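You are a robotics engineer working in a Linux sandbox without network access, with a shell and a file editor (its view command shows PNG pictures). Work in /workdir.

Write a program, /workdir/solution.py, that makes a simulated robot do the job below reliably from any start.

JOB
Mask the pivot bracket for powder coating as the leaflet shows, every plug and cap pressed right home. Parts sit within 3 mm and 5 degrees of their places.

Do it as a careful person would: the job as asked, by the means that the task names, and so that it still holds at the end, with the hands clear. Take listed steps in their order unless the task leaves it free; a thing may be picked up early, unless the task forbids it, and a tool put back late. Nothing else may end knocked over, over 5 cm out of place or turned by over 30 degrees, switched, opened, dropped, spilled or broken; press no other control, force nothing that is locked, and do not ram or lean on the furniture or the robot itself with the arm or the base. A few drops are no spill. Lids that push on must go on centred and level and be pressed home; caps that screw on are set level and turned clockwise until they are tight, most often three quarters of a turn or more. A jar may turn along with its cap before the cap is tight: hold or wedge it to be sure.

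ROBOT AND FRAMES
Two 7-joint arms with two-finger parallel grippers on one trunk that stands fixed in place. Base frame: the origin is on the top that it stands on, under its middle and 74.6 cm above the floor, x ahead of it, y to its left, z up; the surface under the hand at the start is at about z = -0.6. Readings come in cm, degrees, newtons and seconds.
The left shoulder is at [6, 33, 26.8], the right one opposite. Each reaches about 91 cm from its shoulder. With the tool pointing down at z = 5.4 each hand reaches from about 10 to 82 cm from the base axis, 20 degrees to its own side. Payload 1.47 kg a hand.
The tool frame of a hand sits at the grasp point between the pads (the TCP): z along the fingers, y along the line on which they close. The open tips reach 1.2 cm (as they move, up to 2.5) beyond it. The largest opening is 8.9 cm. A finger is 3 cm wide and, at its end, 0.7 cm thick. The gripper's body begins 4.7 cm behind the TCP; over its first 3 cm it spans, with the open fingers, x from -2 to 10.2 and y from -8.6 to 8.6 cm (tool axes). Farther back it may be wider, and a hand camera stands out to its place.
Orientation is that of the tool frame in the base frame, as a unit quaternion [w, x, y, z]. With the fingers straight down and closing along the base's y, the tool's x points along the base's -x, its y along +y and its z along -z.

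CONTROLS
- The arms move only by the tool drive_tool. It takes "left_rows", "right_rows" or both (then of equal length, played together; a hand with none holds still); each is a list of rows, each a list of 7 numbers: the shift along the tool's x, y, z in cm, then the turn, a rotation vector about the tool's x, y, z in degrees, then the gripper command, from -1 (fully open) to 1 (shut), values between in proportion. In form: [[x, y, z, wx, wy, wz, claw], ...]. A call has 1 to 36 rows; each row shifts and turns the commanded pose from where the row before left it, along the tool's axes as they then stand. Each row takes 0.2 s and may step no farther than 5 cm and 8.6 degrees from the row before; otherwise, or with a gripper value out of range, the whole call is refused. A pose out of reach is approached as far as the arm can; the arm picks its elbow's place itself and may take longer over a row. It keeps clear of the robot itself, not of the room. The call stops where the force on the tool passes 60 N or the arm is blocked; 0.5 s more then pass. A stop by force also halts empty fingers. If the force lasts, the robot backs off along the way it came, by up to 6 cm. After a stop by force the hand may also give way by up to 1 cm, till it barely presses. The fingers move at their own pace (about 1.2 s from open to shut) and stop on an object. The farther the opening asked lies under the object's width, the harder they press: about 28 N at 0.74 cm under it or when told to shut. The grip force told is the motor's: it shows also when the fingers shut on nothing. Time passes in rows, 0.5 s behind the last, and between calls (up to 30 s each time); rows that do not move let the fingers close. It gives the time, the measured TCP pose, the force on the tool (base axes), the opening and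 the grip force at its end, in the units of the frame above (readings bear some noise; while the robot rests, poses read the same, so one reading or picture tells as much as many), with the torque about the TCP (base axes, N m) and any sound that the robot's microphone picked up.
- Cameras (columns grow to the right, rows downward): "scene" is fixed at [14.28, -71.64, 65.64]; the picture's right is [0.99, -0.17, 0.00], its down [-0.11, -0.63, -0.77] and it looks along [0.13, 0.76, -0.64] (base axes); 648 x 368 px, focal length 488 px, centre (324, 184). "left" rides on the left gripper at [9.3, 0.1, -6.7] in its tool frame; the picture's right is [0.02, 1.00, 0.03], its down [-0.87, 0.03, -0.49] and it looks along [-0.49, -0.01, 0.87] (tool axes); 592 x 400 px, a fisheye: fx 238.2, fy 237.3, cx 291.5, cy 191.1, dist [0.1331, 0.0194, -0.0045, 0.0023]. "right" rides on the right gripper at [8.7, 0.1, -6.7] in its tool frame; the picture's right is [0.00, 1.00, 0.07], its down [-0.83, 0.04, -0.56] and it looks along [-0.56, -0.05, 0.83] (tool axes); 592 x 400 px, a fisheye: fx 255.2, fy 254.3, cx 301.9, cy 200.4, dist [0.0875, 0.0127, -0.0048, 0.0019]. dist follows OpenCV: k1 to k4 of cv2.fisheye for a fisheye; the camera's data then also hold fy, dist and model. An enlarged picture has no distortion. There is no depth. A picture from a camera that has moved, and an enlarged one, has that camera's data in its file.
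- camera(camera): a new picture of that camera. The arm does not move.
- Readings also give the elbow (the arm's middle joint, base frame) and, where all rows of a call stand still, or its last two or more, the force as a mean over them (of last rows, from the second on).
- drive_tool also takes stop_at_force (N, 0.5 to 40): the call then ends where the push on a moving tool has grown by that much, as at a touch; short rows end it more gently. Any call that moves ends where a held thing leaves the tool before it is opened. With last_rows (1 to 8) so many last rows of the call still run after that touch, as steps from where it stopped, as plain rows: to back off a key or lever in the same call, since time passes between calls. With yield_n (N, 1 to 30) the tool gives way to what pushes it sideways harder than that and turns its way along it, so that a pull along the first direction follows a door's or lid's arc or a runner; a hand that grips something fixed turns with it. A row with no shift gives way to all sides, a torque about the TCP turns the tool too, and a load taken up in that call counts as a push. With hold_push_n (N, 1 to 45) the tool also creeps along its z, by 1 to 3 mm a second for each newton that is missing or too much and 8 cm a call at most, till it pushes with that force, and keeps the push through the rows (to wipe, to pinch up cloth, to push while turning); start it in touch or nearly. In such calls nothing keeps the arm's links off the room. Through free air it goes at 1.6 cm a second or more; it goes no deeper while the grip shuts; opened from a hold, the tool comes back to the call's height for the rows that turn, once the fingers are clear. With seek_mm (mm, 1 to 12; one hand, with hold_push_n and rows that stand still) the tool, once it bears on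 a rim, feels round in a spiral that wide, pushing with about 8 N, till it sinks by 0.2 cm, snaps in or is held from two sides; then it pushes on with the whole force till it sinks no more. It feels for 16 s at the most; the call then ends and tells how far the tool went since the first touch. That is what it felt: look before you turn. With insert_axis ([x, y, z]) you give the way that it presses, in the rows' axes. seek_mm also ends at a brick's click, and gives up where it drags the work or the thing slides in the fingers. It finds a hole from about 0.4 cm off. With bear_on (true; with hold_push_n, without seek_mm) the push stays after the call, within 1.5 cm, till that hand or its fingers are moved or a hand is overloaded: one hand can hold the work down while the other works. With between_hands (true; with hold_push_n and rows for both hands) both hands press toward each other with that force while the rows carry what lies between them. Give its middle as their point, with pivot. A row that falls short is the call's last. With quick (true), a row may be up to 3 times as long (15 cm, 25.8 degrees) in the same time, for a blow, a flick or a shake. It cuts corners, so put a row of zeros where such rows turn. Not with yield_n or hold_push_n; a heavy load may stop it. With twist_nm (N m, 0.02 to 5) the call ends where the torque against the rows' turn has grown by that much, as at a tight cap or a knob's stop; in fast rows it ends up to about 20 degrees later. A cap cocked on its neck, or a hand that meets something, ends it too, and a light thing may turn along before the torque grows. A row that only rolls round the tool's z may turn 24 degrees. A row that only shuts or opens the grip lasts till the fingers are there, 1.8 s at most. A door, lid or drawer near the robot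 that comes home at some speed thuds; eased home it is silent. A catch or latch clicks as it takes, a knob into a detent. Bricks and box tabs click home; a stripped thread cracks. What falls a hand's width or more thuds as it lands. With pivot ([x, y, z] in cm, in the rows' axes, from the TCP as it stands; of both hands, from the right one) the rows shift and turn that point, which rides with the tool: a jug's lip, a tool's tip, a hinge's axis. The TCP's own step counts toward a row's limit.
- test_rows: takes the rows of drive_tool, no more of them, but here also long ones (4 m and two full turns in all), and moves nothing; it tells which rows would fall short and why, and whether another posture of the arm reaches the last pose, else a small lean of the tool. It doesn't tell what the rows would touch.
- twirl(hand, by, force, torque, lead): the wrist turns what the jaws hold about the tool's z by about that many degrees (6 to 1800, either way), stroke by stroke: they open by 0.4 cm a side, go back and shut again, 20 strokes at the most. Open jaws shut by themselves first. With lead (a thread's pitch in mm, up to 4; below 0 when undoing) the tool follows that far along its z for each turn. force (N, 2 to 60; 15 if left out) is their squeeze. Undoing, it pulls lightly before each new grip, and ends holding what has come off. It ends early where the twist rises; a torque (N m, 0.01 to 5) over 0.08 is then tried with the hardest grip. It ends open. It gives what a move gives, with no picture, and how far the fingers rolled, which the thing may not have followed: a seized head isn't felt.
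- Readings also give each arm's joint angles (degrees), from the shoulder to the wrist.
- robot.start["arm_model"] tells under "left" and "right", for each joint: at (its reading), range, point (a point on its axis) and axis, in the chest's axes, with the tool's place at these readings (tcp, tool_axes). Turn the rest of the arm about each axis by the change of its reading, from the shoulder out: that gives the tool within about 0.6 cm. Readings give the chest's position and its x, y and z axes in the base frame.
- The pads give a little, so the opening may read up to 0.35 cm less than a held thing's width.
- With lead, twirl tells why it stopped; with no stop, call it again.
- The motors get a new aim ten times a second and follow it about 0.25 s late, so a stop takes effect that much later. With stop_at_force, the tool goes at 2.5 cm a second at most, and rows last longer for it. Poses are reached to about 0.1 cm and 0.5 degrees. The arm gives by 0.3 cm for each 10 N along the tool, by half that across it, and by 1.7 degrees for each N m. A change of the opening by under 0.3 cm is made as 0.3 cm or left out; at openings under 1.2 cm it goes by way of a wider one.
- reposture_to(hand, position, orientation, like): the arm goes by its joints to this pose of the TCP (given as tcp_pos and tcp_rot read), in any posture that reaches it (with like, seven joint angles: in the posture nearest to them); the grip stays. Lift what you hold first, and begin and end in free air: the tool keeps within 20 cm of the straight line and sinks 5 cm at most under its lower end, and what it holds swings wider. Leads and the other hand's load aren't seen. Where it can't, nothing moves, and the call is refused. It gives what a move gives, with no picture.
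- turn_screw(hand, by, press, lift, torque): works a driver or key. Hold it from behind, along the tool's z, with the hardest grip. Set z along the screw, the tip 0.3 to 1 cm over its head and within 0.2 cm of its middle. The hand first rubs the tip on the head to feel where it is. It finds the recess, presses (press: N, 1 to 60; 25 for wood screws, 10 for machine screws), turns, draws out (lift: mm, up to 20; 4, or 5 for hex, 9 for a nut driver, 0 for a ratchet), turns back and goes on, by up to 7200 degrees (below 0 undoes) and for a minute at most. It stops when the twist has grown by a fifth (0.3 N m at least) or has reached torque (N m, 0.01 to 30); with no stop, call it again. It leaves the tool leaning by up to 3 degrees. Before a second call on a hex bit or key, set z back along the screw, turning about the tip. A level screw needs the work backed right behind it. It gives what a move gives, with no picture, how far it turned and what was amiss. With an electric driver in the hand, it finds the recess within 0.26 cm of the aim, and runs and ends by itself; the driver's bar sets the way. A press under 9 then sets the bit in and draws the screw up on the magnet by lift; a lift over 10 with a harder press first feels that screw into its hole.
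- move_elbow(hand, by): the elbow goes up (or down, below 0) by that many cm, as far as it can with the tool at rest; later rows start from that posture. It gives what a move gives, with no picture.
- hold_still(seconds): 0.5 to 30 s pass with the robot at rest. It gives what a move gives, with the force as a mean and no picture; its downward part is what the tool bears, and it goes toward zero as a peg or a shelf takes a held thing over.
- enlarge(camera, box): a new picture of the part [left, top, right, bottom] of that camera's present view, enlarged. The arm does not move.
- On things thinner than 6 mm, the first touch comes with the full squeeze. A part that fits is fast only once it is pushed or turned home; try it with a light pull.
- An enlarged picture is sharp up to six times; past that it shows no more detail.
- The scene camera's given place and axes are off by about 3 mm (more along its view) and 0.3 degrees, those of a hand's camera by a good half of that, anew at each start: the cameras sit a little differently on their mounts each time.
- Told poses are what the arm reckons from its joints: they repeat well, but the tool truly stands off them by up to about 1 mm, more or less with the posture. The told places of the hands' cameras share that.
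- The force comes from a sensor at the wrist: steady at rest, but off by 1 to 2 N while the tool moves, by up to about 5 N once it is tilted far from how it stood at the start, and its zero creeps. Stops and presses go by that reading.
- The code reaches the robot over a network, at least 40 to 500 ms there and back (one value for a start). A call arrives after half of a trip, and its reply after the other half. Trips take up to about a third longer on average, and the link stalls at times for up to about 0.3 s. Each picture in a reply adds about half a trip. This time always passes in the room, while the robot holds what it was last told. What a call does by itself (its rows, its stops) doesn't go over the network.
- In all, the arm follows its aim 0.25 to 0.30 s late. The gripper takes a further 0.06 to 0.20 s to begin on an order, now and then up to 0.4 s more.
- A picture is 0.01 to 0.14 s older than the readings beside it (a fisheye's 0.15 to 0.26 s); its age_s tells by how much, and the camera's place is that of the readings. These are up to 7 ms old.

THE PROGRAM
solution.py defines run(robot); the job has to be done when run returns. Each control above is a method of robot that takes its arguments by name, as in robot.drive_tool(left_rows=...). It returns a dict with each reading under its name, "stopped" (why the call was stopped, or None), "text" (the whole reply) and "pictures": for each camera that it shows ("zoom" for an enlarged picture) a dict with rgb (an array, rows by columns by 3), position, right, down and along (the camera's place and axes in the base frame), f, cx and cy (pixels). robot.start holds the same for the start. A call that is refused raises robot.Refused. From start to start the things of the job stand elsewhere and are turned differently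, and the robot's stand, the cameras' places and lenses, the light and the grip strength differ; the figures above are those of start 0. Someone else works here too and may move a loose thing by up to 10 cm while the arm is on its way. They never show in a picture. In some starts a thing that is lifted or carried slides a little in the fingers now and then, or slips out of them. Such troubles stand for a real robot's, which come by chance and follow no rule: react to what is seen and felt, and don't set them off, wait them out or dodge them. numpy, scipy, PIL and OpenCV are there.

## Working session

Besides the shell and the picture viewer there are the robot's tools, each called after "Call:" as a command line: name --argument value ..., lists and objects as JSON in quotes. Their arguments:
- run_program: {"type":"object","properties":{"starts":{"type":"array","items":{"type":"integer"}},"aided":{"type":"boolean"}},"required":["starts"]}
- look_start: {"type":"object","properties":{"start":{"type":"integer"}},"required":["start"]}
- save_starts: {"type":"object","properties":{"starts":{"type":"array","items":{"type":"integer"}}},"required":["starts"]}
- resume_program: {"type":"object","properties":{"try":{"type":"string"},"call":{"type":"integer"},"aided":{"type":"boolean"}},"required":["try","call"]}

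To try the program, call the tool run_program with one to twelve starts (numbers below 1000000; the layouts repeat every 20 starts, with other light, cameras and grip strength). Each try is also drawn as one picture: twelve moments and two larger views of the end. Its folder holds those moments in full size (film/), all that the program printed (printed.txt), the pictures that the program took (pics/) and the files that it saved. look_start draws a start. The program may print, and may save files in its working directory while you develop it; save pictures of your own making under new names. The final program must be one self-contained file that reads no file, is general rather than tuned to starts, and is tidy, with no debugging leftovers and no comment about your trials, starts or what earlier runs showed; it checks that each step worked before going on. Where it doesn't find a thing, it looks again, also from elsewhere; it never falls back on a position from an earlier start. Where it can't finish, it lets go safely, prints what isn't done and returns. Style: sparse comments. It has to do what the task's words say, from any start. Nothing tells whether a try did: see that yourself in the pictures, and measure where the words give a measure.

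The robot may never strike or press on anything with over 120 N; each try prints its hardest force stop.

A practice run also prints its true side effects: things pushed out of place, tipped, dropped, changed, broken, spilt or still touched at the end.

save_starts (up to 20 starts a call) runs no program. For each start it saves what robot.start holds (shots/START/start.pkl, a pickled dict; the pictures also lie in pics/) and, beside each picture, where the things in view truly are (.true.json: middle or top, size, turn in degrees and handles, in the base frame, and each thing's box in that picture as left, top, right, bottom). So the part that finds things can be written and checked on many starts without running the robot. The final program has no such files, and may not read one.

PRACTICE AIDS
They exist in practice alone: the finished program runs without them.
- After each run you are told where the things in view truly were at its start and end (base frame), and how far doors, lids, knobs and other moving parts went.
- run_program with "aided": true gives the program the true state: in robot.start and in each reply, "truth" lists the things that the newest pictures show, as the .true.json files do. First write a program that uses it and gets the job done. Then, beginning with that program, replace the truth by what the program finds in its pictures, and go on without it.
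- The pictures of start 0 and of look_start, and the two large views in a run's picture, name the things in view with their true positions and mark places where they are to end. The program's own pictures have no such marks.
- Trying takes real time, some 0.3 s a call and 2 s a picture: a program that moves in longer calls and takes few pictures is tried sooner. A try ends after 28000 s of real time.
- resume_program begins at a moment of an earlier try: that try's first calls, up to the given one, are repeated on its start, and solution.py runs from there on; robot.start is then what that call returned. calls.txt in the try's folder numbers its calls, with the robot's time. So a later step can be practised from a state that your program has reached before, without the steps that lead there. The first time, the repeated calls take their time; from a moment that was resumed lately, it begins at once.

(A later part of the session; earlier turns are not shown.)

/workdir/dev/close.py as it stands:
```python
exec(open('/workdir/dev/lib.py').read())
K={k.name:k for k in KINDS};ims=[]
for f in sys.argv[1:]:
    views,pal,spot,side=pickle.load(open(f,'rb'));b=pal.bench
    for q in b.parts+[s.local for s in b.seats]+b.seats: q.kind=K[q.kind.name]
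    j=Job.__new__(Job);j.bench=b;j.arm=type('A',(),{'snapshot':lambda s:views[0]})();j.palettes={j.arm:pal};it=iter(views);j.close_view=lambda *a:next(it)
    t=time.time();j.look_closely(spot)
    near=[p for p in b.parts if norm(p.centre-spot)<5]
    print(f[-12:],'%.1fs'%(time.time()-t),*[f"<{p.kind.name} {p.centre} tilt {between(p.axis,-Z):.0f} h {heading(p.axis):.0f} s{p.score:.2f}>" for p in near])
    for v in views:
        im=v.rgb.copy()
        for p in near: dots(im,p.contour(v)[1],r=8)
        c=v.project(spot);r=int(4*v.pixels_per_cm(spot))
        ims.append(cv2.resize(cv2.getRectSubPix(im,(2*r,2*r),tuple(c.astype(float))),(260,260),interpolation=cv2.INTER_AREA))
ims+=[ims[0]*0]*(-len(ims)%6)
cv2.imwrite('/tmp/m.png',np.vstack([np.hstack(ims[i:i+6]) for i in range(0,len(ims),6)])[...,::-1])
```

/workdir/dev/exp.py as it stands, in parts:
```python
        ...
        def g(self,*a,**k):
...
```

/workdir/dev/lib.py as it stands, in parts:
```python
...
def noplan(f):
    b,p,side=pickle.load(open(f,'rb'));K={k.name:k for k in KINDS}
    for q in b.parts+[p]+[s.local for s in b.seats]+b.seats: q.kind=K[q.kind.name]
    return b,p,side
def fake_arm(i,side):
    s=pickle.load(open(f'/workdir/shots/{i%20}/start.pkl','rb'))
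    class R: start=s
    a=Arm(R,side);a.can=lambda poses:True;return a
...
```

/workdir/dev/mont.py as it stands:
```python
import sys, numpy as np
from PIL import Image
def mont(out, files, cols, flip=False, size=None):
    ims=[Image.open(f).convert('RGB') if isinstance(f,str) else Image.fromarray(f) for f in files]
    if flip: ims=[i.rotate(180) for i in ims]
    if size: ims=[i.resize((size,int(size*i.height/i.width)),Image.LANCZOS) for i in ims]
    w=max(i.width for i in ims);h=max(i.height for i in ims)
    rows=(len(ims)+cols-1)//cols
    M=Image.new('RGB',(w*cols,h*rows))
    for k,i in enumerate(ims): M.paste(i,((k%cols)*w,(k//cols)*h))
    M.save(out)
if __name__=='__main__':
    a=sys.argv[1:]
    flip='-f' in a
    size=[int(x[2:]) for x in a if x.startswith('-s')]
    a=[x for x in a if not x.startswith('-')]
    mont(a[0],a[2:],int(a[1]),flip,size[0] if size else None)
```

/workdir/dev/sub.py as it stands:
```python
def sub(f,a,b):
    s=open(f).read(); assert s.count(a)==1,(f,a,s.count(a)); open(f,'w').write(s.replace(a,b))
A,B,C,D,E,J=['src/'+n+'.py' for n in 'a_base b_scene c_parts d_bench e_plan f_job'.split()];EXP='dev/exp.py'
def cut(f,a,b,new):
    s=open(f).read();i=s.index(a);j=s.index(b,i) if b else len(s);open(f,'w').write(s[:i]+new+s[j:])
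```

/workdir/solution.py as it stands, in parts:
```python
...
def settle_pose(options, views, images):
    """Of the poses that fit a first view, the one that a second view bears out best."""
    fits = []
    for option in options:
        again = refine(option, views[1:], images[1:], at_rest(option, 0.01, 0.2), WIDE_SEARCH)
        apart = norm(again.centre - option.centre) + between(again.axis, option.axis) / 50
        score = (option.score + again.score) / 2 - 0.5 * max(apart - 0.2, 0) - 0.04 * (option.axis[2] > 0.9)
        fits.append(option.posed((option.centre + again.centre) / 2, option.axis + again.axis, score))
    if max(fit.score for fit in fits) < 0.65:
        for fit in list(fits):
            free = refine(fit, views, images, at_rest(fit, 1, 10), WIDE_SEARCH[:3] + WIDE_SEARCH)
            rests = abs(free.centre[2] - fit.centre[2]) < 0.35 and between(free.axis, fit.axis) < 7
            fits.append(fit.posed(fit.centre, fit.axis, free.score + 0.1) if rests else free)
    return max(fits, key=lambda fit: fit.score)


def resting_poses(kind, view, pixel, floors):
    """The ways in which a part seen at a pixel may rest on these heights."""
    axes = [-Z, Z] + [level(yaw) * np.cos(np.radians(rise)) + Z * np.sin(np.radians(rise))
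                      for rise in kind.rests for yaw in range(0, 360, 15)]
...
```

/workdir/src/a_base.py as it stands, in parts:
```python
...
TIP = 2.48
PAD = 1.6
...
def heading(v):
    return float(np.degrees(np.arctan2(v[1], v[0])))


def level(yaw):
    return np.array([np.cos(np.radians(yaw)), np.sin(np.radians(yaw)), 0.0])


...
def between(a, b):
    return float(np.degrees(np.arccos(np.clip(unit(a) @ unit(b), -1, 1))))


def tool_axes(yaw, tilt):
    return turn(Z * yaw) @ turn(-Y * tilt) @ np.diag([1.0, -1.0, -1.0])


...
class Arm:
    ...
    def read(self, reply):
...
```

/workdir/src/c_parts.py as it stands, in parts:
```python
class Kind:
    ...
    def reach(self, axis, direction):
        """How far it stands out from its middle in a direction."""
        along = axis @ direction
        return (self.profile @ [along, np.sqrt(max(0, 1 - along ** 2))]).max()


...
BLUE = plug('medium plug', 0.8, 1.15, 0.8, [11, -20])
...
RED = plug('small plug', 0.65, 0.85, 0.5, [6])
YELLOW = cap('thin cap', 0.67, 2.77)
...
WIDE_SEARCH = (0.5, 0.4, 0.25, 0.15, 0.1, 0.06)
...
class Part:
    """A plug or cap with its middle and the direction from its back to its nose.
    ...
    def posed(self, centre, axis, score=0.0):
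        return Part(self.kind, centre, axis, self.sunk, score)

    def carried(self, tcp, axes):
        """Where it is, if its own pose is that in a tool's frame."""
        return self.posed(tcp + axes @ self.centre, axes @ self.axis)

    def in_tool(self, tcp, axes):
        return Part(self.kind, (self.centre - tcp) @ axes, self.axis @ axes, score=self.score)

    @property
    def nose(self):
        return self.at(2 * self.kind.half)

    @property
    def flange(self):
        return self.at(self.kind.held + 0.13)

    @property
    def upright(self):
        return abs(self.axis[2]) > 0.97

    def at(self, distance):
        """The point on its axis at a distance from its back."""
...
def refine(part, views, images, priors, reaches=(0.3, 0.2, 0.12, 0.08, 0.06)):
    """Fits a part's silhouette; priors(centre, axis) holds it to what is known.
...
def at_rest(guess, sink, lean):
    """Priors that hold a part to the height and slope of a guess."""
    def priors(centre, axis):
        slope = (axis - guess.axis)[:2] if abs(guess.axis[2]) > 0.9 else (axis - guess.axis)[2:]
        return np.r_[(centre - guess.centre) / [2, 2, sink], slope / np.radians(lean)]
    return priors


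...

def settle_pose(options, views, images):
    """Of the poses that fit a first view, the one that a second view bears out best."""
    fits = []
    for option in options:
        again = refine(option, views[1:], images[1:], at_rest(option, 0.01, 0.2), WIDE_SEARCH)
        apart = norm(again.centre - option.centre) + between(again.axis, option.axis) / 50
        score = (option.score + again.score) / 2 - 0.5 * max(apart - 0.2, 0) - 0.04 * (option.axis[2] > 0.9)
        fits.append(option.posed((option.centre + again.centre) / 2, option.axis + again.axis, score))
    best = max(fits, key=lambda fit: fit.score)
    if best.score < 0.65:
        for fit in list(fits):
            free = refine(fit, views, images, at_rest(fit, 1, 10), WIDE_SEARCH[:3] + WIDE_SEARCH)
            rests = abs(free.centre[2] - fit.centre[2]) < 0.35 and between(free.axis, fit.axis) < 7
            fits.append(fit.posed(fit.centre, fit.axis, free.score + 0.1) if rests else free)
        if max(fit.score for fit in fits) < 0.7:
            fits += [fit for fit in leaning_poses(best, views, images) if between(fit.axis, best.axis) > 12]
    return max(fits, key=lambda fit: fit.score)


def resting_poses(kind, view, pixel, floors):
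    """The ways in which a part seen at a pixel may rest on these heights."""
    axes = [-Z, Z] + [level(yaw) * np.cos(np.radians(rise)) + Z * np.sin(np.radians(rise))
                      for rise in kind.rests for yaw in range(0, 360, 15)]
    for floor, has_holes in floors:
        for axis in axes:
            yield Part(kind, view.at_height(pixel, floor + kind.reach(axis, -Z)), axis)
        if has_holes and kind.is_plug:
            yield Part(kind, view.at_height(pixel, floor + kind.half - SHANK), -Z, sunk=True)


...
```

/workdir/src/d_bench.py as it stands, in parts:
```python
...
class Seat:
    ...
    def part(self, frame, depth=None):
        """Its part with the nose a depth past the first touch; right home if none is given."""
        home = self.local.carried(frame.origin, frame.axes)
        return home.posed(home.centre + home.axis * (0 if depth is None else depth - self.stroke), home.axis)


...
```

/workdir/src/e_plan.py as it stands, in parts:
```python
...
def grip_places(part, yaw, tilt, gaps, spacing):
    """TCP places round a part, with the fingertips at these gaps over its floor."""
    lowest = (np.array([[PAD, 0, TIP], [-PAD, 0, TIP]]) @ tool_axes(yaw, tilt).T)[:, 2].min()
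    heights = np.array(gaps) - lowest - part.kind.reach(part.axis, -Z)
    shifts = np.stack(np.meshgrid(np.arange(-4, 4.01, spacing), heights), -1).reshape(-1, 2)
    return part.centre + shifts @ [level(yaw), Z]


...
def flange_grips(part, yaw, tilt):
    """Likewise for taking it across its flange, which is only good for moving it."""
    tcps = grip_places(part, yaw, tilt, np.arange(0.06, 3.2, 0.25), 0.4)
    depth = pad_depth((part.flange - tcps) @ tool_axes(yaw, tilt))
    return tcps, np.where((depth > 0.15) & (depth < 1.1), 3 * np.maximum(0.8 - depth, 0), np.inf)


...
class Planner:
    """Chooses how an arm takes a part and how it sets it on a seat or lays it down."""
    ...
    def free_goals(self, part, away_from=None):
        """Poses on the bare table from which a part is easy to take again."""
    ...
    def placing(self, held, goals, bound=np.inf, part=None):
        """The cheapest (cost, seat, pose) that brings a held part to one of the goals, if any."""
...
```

```bash
cd /workdir; cat > /tmp/a.py <<'E'
s=open('/workdir/dev/close.py').read()
s=s.replace("K={","""_lp=leaning_poses
def leaning_poses(g,v,i):
    r=list(_lp(g,v,i));f=lambda p:f"<{p.centre} t{between(p.axis,-Z):.0f} h{heading(p.axis):.0f} s{p.score:.2f}>"
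    if g.kind is BLUE:
        print('  guess',f(g),g.sunk,*map(f,r[:4]))
        T=Part(BLUE,[41,-20.3,3.5],level(46)*0.56+Z*0.83);print('   true',f(refine(T,v,i,at_rest(T,1,10))))
    return r
K={""")
exec(s)
E
python3 /tmp/a.py keep/close*.pkl | sed -E 's/ +/ /g'
```

```text
 guess <[ 41.45 -20.19 3.35] t0 h29 s0.40> False <[ 41.45 -20.31 3.41] t148 h46 s0.18> <[ 41.53 -20.24 3.41] t34 h43 s0.08> <[ 41.19 -20.44 3.46] t161 h61 s0.34> <[ 41.46 -19.96 3.22] t50 h65 s0.20>
 true <[ 41.3 -20.38 3.75] t142 h43 s0.42>
lose0315.pkl 1.4s <medium plug [ 41.34 -20.34 3.86] tilt 30 h -130 s0.42>
 guess <[ 41.1 -20.17 3.34] t180 h-6 s0.50> False <[ 40.9 -20.28 3.43] t167 h28 s0.24> <[ 40.99 -20.39 3.45] t22 h51 s0.31> <[ 40.78 -20.44 3.33] t139 h46 s0.26> <[ 41.08 -20.27 3.41] t33 h55 s0.18>
 true <[ 40.83 -20.29 2.95] t144 h46 s0.19>
lose0344.pkl 1.4s <medium plug [ 40.79 -20.47 2.89] tilt 70 h 52 s0.54>
 guess <[ 41.12 -20.18 3.34] t0 h-145 s0.51> False <[ 40.98 -20.28 3.4 ] t146 h-132 s0.38> <[ 40.81 -20.44 3.41] t31 h-135 s0.37> <[ 40.97 -20.28 3.4 ] t146 h-132 s0.39> <[ 40.81 -20.45 3.41] t31 h-134 s0.37>
 true <[ 40.9 -20.31 3.14] t145 h46 s0.66>
lose0379.pkl 1.3s <medium plug [ 40.9 -20.31 3.13] tilt 145 h 46 s0.66>
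 guess <[ 41.2 -20.18 3.35] t180 h48 s0.47> False <[ 41.03 -20.33 3.45] t149 h47 s0.38> <[ 41.1 -20.23 3.42] t33 h52 s0.08> <[ 41.03 -20.33 3.45] t149 h47 s0.38> <[ 41.19 -20.14 3.37] t2 h-153 s0.30>
 true <[ 41.05 -20.32 3.56] t148 h47 s0.50>
lose0413.pkl 2.3s <medium plug [ 41.05 -20.32 3.57] tilt 148 h 47 s0.50>
```

```bash
cd /workdir && cat > /tmp/e.py <<'E'
exec(open('/workdir/dev/sub.py').read())
cut(C,"def leaning_poses","def settle_pose","")
cut(C,"    best = max(fits, key=lambda fit: fit.score)\n","def resting_poses","""    if max(fit.score for fit in fits) < 0.65:
        for fit in list(fits):
            free = refine(fit, views, images, at_rest(fit, 1, 10), WIDE_SEARCH[:3] + WIDE_SEARCH)
            rests = abs(free.centre[2] - fit.centre[2]) < 0.35 and between(free.axis, fit.axis) < 7
            if abs(fit.lowest - free.lowest) < 0.5:
                free.centre[2] += fit.lowest - free.lowest
            fits.append(fit.posed(fit.centre, fit.axis, free.score + 0.1) if rests else free)
    return max(fits, key=lambda fit: fit.score)


""")
sub(C,"""    @property
    def upright(self):""","""    @property
    def lowest(self):
        return self.centre[2] - self.kind.reach(self.axis, -Z)

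    @property
    def upright(self):""")
sub(E,"""    lowest = (np.array([[PAD, 0, TIP], [-PAD, 0, TIP]]) @ tool_axes(yaw, tilt).T)[:, 2].min()
    heights = np.array(gaps) - lowest - part.kind.reach(part.axis, -Z)
    shifts = np.stack(np.meshgrid(np.arange(-4, 4.01, spacing), heights), -1).reshape(-1, 2)
    return part.centre + shifts @ [level(yaw), Z]
""","""    tips = (np.array([[PAD, 0, TIP], [-PAD, 0, TIP]]) @ tool_axes(yaw, tilt).T)[:, 2].min()
    places = np.stack(np.meshgrid(np.arange(-4, 4.01, spacing), part.lowest + np.array(gaps) - tips), -1)
    return part.centre * [1, 1, 0] + places.reshape(-1, 2) @ [level(yaw), Z]
""")
E
python3 /tmp/e.py; python3 dev/close.py keep/close*.pkl; cat > /tmp/b.py <<'E'
exec(open('/workdir/dev/lib.py').read())
b,p,side=noplan(glob.glob('keep/noplan*.pkl')[0]);b.parts.remove(p)
for k in (RED,YELLOW):
  q=Part(k,[25,-10,b.table+k.half],Z);a=fake_arm(15,'left');pl=Planner(a,b);G=pl.free_goals(q,q.centre)
  print(k.name,len(G),[(g.centre[:2].tolist(),round(heading(g.axis))) for c,g,_ in G if not g.upright])
  for tilt in (-40,-30,55,60):
    tcps,costs=flange_grips(q,255,tilt);o=np.argsort(costs);o=o[np.isfinite(costs[o])];ok=[]
    for i in o:
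        h=q.in_tool(tcps[i],tool_axes(255,tilt));r=pl.placing(h,G,30,q)
        if r: ok.append((h.flange[::2].round(1).tolist(),round(float(costs[i]),1),round(float(r[0]),1)))
    print(tilt,len(o),ok[:6])
E
python3 /tmp/b.py
```

```text
lose0315.pkl 1.0s <medium plug [ 41.34 -20.34   3.44] tilt 30 h -130 s0.42>
lose0344.pkl 0.9s <medium plug [ 40.79 -20.47   2.89] tilt 70 h 52 s0.54>
lose0379.pkl 0.9s <medium plug [ 40.9  -20.31   3.4 ] tilt 145 h 46 s0.66>
lose0413.pkl 1.5s <medium plug [ 41.05 -20.32   3.43] tilt 148 h 47 s0.50>
small plug 7 [([16.0, -6.0], 164), ([16.0, -6.0], -156), ([16.0, -6.0], 44), ([16.0, -14.0], 162), ([16.0, -14.0], -158), ([16.0, -14.0], 2), ([46.0, 16.0], -143)]
-40 35 [([-0.9, 2.0], 1.0, 3.0), ([-0.8, 2.2], 1.5, 3.0), ([-1.2, 2.3], 1.7, 3.0)]
-30 36 [([-1.1, 2.0], 1.1, 3.3), ([-1.3, 1.8], 1.4, 3.3), ([-1.0, 2.3], 1.7, 3.3)]
55 35 [([0.5, 2.1], 1.2, 3.0), ([0.3, 2.2], 1.6, 3.0)]
60 40 [([0.4, 2.0], 1.1, 2.8), ([0.2, 2.2], 1.5, 2.8), ([0.0, 2.3], 1.9, 2.8)]
thin cap 14 [([16.0, -6.0], 164), ([16.0, -6.0], -156), ([16.0, -6.0], 44), ([16.0, -14.0], 162), ([16.0, -14.0], -158), ([16.0, -14.0], 2), ([46.0, 16.0], -143)]
-40 49 [([-1.3, 2.2], 1.5, 3.2)]
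-30 48 [([-1.2, 2.0], 1.1, 3.5), ([-1.1, 2.2], 1.5, 3.5), ([-1.3, 1.7], 1.5, 3.5), ([-1.4, 1.5], 1.9, 3.5)]
55 53 [([1.3, 2.0], 1.4, 3.4), ([1.1, 2.2], 1.5, 3.4), ([0.9, 2.3], 1.9, 3.4)]
60 55 [([1.2, 2.1], 1.2, 3.1), ([1.0, 2.2], 1.6, 3.1)]
```

```bash
cd /workdir && ls src dev backup && wc -l src/*.py && grep -n "flange" src/*.py
```

```text
backup:
solution_024.py
src_024

dev:
a.png
b.png
base0.py
caps.py
close.py
exp.py
exp_press.py
geom.py
ins.py
kin.py
lib.py
lint.py
m_left_0.png
m_left_12.png
m_left_18.png
m_left_6.png
m_right_0.png
m_right_12.png
m_right_18.png
m_right_6.png
m_scene_0.png
m_scene_12.png
m_scene_18.png
m_scene_6.png
miss.sh
mont.py
np.py
o1.txt
o2.txt
pic.py
probe.py
pushstat.py
rel.py
resume.py
show.sh
slid.py
stock.py
sub.py
sum.py
t1.py
t10.py
t11.py
t12.py
t13.py
t14.py
t15.py
t16.py
t17.py
t18.py
t19.py
t2.py
t3.py
t4.py
t5.py
t6.py
t7.py
t8.py
t9.py
tri.py
util.py

src:
a_base.py
b_scene.py
c_parts.py
d_bench.py
e_plan.py
f_job.py
  375 src/a_base.py
  234 src/b_scene.py
  301 src/c_parts.py
  197 src/d_bench.py
  253 src/e_plan.py
  517 src/f_job.py
 1877 total
src/c_parts.py:18:def plug(name, head, flange, shank, rests):
src/c_parts.py:19:    return Kind(name, [(0, head - 0.17), (0.18, head), (1.92, head), (1.92, flange), (2.19, flange),
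src/c_parts.py:69:    def flange(self):
src/e_plan.py:60:    flange = pad_depth(back[:, None] + kind.held * axis + chord).max(1)
src/e_plan.py:64:    return tcps, np.where((contact > 0.7) & (barrel.max(1) > 0.2) & (flange < -0.12), cost, np.inf)
src/e_plan.py:75:def flange_grips(part, yaw, tilt):
src/e_plan.py:76:    """Likewise for taking it across its flange, which is only good for moving it."""
src/e_plan.py:78:    depth = pad_depth((part.flange - tcps) @ tool_axes(yaw, tilt))
src/e_plan.py:94:    return 2 * (held.kind.widest if pad_depth(held.flange) > 0.15 else held.kind.radius)
src/e_plan.py:209:        ways += [(yaw, flange_grips, 12) for yaw, _, _ in ways if abs(level(yaw + 90) @ part.axis) < 0.29]
```

```bash
cd /workdir && cat src/e_plan.py && cat dev/np.py
```

```text
HOVER = 1.2


def skin(low, high, spacing):
    """Points on the faces of a box."""
    axes = [np.linspace(a, b, int((b - a) / spacing) + 2) for a, b in zip(low, high)]
    points = np.stack(np.meshgrid(*axes), -1).reshape(-1, 3)
    return points[((points == low) | (points == high)).any(1)]


class Hand:
    """Points on the fingers, as they sweep from an opening to a width, and on the hand behind them."""

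    def __init__(self, width, opening):
        def rim(half, tip, sides):
            corners = [(-half, 0, -1.5), (-half, 0, tip), (half, 0, tip), (half, 0, -1.5)]
            return [np.r_[joined(outline(corners, 0.4))[0], corners] + k * y * Y for y in sides for k in (1, -1)]

        self.width, self.opening, out = width, opening, opening / 2
        self.fingers = np.vstack(rim(PAD, TIP, np.linspace(width / 2, out + 0.6, 3)) + rim(0.8, 1.75, [out + 1.3]))
        self.body = np.vstack([skin((-1.6, -out - 1.9, -3), (1.6, out + 1.9, -1.3), 1.5),
                               skin((-1.6, -out - 5, -6), (1.6, out + 5, -3.6), 2.5),
                               skin((-2.6, -5, -9), (3.2, 5, -4.7), 2.5), skin((-4, -5, -28), (4, 5, -9), 4.5),
                               skin((-5.7, -2.5, -12), (-3, 2.5, -8), 3), skin((7.5, -1.4, -7), (10.4, 1.4, -5.3), 2),
                               skin((3, -1.4, -11), (11.6, 1.4, -7.3), 2)])

    def risk(self, bench, tcps, axes, skip=None):
        """The cost of coming near things at each of some TCP places; infinite where it would touch."""
        grounds, others = bench.grounds(), bench.obstacles(skip)
        tips = tcps[:, None] + self.fingers @ axes.T
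        room = np.minimum(clearance(tips + 0.45 * Z, grounds), clearance(tips, others))
        room[clearance(tips, grounds) < 0.04] = 0
        free = room > 0.1
        if free.any():
            body = tcps[free, None] + self.body @ axes.T
            room[free] = np.minimum(room[free], clearance(body, grounds + others) - 0.6)
        return np.where(room > 0.1, 6 * np.maximum(1 - room / 0.55, 0) ** 2, np.inf)


def pad_depth(points):
    """How far points in the tool's frame lie inside the pads' edges."""
    return np.minimum(PAD - np.abs(points[..., 0]), TIP - points[..., 2])


def grip_places(part, yaw, tilt, gaps, spacing):
    """TCP places round a part, with the fingertips at these gaps over its floor."""
    tips = (np.array([[PAD, 0, TIP], [-PAD, 0, TIP]]) @ tool_axes(yaw, tilt).T)[:, 2].min()
    places = np.stack(np.meshgrid(np.arange(-4, 4.01, spacing), part.lowest + np.array(gaps) - tips), -1)
    return part.centre * [1, 1, 0] + places.reshape(-1, 2) @ [level(yaw), Z]


def side_grips(part, yaw, tilt):
    """TCP places and the cost of taking a part by its barrel from each; infinite where the pads don't hold it."""
    kind, axes = part.kind, tool_axes(yaw, tilt)
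    tcps = grip_places(part, yaw, tilt, np.arange(0.06, 3.2, 0.15), 0.2)
    axis, back = part.axis @ axes, (part.at(0) - tcps) @ axes
    barrel = pad_depth(back[:, None] + np.linspace(0.2, kind.held, 40)[:, None] * axis) - 0.05
    contact = (barrel > 0).mean(1) * (kind.held - 0.2)
    chord = np.linspace(-1, 1, 15)[:, None] * np.sqrt(kind.widest ** 2 - kind.radius ** 2) * np.cross(Y, axis)
    flange = pad_depth(back[:, None] + kind.held * axis + chord).max(1)
    cover = PAD * abs(axis[0]) + TIP * axis[2] - back @ axis
    cost = (4 * np.maximum(1.5 - contact, 0) ** 2 + np.maximum(1.0 - barrel.max(1), 0)
            + 2 * np.maximum(cover - 2 * kind.half + (0.9 if kind.is_plug else 0), 0) + 0.02 * np.abs(back[:, 0]))
    return tcps, np.where((contact > 0.7) & (barrel.max(1) > 0.2) & (flange < -0.12), cost, np.inf)


def end_grips(part, yaw, tilt):
    """Likewise for taking a lying part by its two ends, squarely or askew."""
    tcps = grip_places(part, yaw, tilt, [0.06], 0.2)
    middle = (part.centre - tcps) @ tool_axes(yaw, tilt)
    depth = pad_depth(middle)
    return tcps, np.where(depth > 0.3, 2 * np.maximum(0.8 - depth, 0) + 0.1 * np.abs(middle[:, 0]), np.inf)


def flange_grips(part, yaw, tilt):
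    """Likewise for taking it across its flange, which is only good for moving it."""
    tcps = grip_places(part, yaw, tilt, np.arange(0.06, 3.2, 0.25), 0.4)
    depth = pad_depth((part.flange - tcps) @ tool_axes(yaw, tilt))
    return tcps, np.where((depth > 0.15) & (depth < 1.1), 3 * np.maximum(0.8 - depth, 0), np.inf)


def lean_of(held):
    """The angle of a held part's axis from the fingers' direction toward the camera side."""
    return float(np.degrees(np.arctan2(held.axis[0], held.axis[2])))


def by_ends(held):
    return abs(held.axis[1]) > 0.3


def grip_width(held):
    if by_ends(held):
        return held.kind.reach(held.axis, Y) + held.kind.reach(held.axis, -Y)
    return 2 * (held.kind.widest if pad_depth(held.flange) > 0.15 else held.kind.radius)


def attitudes(held, axis):
    """The yaws and tilts at which a held part points along an axis."""
    if by_ends(held):
        turned = {tilt: tool_axes(0, tilt) @ held.axis for tilt in (0, -15, 15, -30, 30, 45)}
        found = [(heading(axis) - heading(a), tilt) for tilt, a in turned.items()
                 if max(abs(a[2]), abs(axis[2])) < 0.37]
    elif abs(axis[2]) > 0.97:
        found = [(yaw, -lean_of(held)) for yaw in range(0, 360, 15)]
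    else:
        found = [(heading(axis), between(axis, -Z) - lean_of(held)),
                 (heading(axis) + 180, -between(axis, -Z) - lean_of(held))]
    return [(yaw, tilt) for yaw, tilt in found if -47 < tilt < 66]


def tilt_cost(tilt):
    return (tilt / 55) ** 2 if tilt > 0 else (tilt / 36) ** 2 + (tilt / 44) ** 8


class Planner:
    """Chooses how an arm takes a part and how it sets it on a seat or lays it down."""

    def __init__(self, arm, bench):
        self.arm, self.bench = arm, bench
        self.strains, self.reached = {}, {}

    def route(self, tcp, yaw, tilt):
        """The lowest way to a pose that clears everything, with room for a part in the fingers."""
        hand = Hand(0, max(self.arm.opening, 3))
        points = np.vstack([hand.fingers[::6], hand.body, skin((-3.5, -1.5, 2), (3.5, 1.5, 4.3), 1.5)])
        solids = self.bench.grounds() + self.bench.obstacles()
        best = None
        for over in self.bench.table + np.array([11, 14, 17, 20, 26, 34]):
            poses = self.arm.route(tcp, yaw, tilt, over)
            crossing = self.arm.path(poses[:-1], 2, 10)[len(self.arm.path(poses[:1], 2, 10)) - 1:]
            room = min(clearance(p[:3] + points @ tool_axes(*p[3:]).T, solids) for p in crossing)
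            if best is None or room > best[0] + 0.1:
                best = room, poses
            if room > 1.5:
                break
        return best[1]

    def strain(self, tcp, yaw, tilt, bound):
        """The arm's cost of a pose; infinite if that passes a bound or the arm can't get there."""
        key = tuple(np.rint(np.r_[tcp / 2, wrap(yaw), tilt]))
        if key not in self.strains:
            self.strains[key] = self.arm.strain(tcp, yaw, tilt)
        if self.strains[key] < bound and key not in self.reached:
            self.reached[key] = self.arm.can(self.route(tcp, yaw, tilt))
        return self.strains[key] if self.strains[key] < bound and self.reached[key] else np.inf

    def seat_goals(self, kind):
        frame = self.bench.bracket
        return [(0.7 * seat.rank + 0.06 * seat.tries, seat.part(frame, seat.entry), seat)
                for seat in self.bench.seats if seat.kind is kind and not seat.filled]

    def free_goals(self, part, away_from=None):
        """Poses on the bare table from which a part is easy to take again."""
        bench, arm, kind = self.bench, self.arm, part.kind
        spots = np.array([(x, y, bench.table + 0.5) for x in range(16, 56, 2) for y in range(-46, 47, 2)], float)
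        solids = bench.grounds()[1:] + bench.obstacles(part)
        solids += [] if away_from is None else [rod(away_from - 9 * Z, Z, 9, 2)]
        room = np.min([solid(spots) for solid in solids], 0)
        reach = norm((spots - arm.shoulder)[:, :2], axis=1)
        cost = np.abs(reach - 40) / 8 + norm(spots - part.centre, axis=1) / 40 + np.maximum(8 - room, 0) / 2
        hand, goals, used = Hand(0, 6), [], []
        for k in np.argsort(cost):
            spot = spots[k] - 0.5 * Z
            if len(used) == 3 or room[k] < 4 or any(norm(spot - u) < 8 for u in used):
                continue
            for aside in (-120, -80, -40, 0, 40, 80, 120):
                yaw = arm.bearing(spot) + aside * arm.sign
                if kind is BLUE and not part.upright:
                    again = spot + 4 * Z, yaw + 100, 0
                else:
                    again = spot + 3.5 * Z - 2 * level(yaw), yaw, 55
                if hand.risk(bench, again[0][None], tool_axes(*again[1:]), part)[0] + arm.strain(*again) > 0:
                    continue
                used += [] if used and used[-1] is spot else [spot]
                lying = [turn(Z * (yaw - 80 * (kind is BLUE))) @ turn(-Y * rise) @ X for rise in kind.rests]
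                poses = [(0, lying[0])] if kind is BLUE else list(zip((2, 4), lying))
                for extra, axis in poses + [(0, -Z)] * (kind is not RED):
                    laid = Part(kind, spot + (kind.reach(axis, -Z) + 0.1) * Z, axis)
                    goals.append((extra + 0.2 * cost[k] + abs(aside + 60) / 300, laid, None))
        return goals

    def placing(self, held, goals, bound=np.inf, part=None):
        """The cheapest (cost, seat, pose) that brings a held part to one of the goals, if any."""
        hand, best = Hand(grip_width(held), grip_width(held) + 0.7), None
        liked = self.bench.bracket.yaw - self.arm.sign * 130
        options = [(cost + tilt_cost(tilt) + 0.3 * (wrap(yaw - liked) / 90) ** 2 * bool(seat), yaw, tilt, goal, seat)
                   for cost, goal, seat in goals for yaw, tilt in attitudes(held, goal.axis)]
        for cost, yaw, tilt, goal, seat in sorted(options, key=lambda o: o[0]):
            if cost >= bound:
                break
            axes = tool_axes(yaw, tilt)
            tcp = goal.nose - axes @ held.nose if seat else goal.centre - axes @ held.centre
            cost += hand.risk(self.bench, tcp[None], axes, seat or part)[0]
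            if cost < bound and seat and not goal.upright:
                cost += hand.risk(self.bench, tcp[None] - (HOVER + seat.entry) * goal.axis, axes, seat)[0]
            if cost < bound:
                cost += self.strain(tcp, yaw, tilt, bound - cost)
            if cost < bound:
                bound, best = cost, (cost, seat, (tcp, yaw, tilt))
        return best

    def picks(self, part, goals):
        """The hand's attitudes for taking a part, each with its own cost and the least of placing it."""
        if part.upright:
            ways = [(yaw, side_grips, 0) for yaw in range(0, 360, 15)]
        else:
            ways = [(heading(part.axis) + by, end_grips if by % 180 else side_grips, 7 if by % 90 else by % 180 / 90)
                    for by in np.arange(0, 360, 22.5)]
        ways += [(yaw, flange_grips, 12) for yaw, _, _ in ways if abs(level(yaw + 90) @ part.axis) < 0.29]
        for yaw, grips, extra in ways:
            aside = wrap(yaw - self.arm.bearing(part.centre)) * self.arm.sign
            for tilt in (-40, -35, -30, -20, -10, 0, 10, 20, 30, 45, 50, 55, 60):
                held = part.in_tool(part.centre, tool_axes(yaw, tilt))
                later = [cost + tilt_cost(t) for cost, goal, _ in goals for _, t in attitudes(held, goal.axis)[:2]]
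                if later:
                    tried = sum(norm(spot - part.centre) < 1.5 and abs(wrap(y - yaw)) < 25 and abs(t - tilt) < 18
                                for spot, y, t in self.arm.grips_tried)
                    cost = tilt_cost(tilt) + 0.15 * ((aside + 70) / 90) ** 2 + extra + 2 * tried ** 2
                    yield cost, min(later), yaw, tilt, grips

    def plan(self, part, goals, bound):
        """The cheapest (cost, hand, pose) for taking a part to one of the goals, if any is under a bound."""
        best, hopeless = None, set()
        for own, later, yaw, tilt, grips in sorted(self.picks(part, goals), key=lambda p: p[0] + p[1]):
            if own + later >= bound:
                break
            tcps, costs = grips(part, yaw, tilt)
            keep = np.argsort(costs)[:min(np.sum(own + later + costs < bound), 80)]
            axes, tcps, costs = tool_axes(yaw, tilt), tcps[keep], costs[keep]
            if not len(keep) or own + later + self.arm.strain(tcps[0], yaw, tilt) >= bound:
                continue
            width = grip_width(part.in_tool(tcps[0], axes))
            options = []
            for play, extra in ((0.9, 0), (0.5, 0.8)):
                if not options or min(o[0] for o in options) > own + costs[0] + extra:
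                    hand = Hand(width, width + play)
                    totals = own + extra + costs + hand.risk(self.bench, tcps, axes, part)
                    options += [(total, hand, tcp) for total, tcp in zip(totals, tcps)]
            for cost, hand, tcp in sorted(options, key=lambda o: o[0])[:4]:
                held = part.in_tool(tcp, axes)
                key = tuple(np.round(np.r_[held.centre, held.axis], 1))
                cost += np.inf if key in hopeless else self.strain(tcp, yaw, tilt, bound - cost - later)
                if cost + later >= bound:
                    continue
                placed = self.placing(held, goals, bound - cost, part)
                if placed:
                    best = cost + placed[0], hand, (tcp, yaw, tilt)
                    bound = best[0] - 0.15
                else:
                    hopeless.add(key)
        return best


exec(open('/workdir/dev/lib.py').read())
b,p,side=noplan(glob.glob('keep/noplan*.pkl')[0])
def show(p):
    for side in ('left','right'):
        a=fake_arm(15,side);pl=Planner(a,b);t=time.time()
        r0=pl.plan(p,pl.seat_goals(p.kind),12)
        r=pl.plan(p,pl.free_goals(p,p.centre),24)
        print(p.kind.name,side,r0 and round(r0[0],1),r and (round(r[0],1),round(r[1].width,1),round(r[1].opening,1),r[2][0]-p.centre,r[2][1:]),'%.0fs'%(time.time()-t))
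p.centre=np.array([41,-20.3,3.5]);p.axis=level(46)*np.sin(np.radians(34))+Z*np.cos(np.radians(34));show(p)
b.parts.remove(p)
for k in KINDS:
    q=Part(k,[25,-10,b.table+k.half],Z);b.parts.append(q);show(q);b.parts.pop()
```

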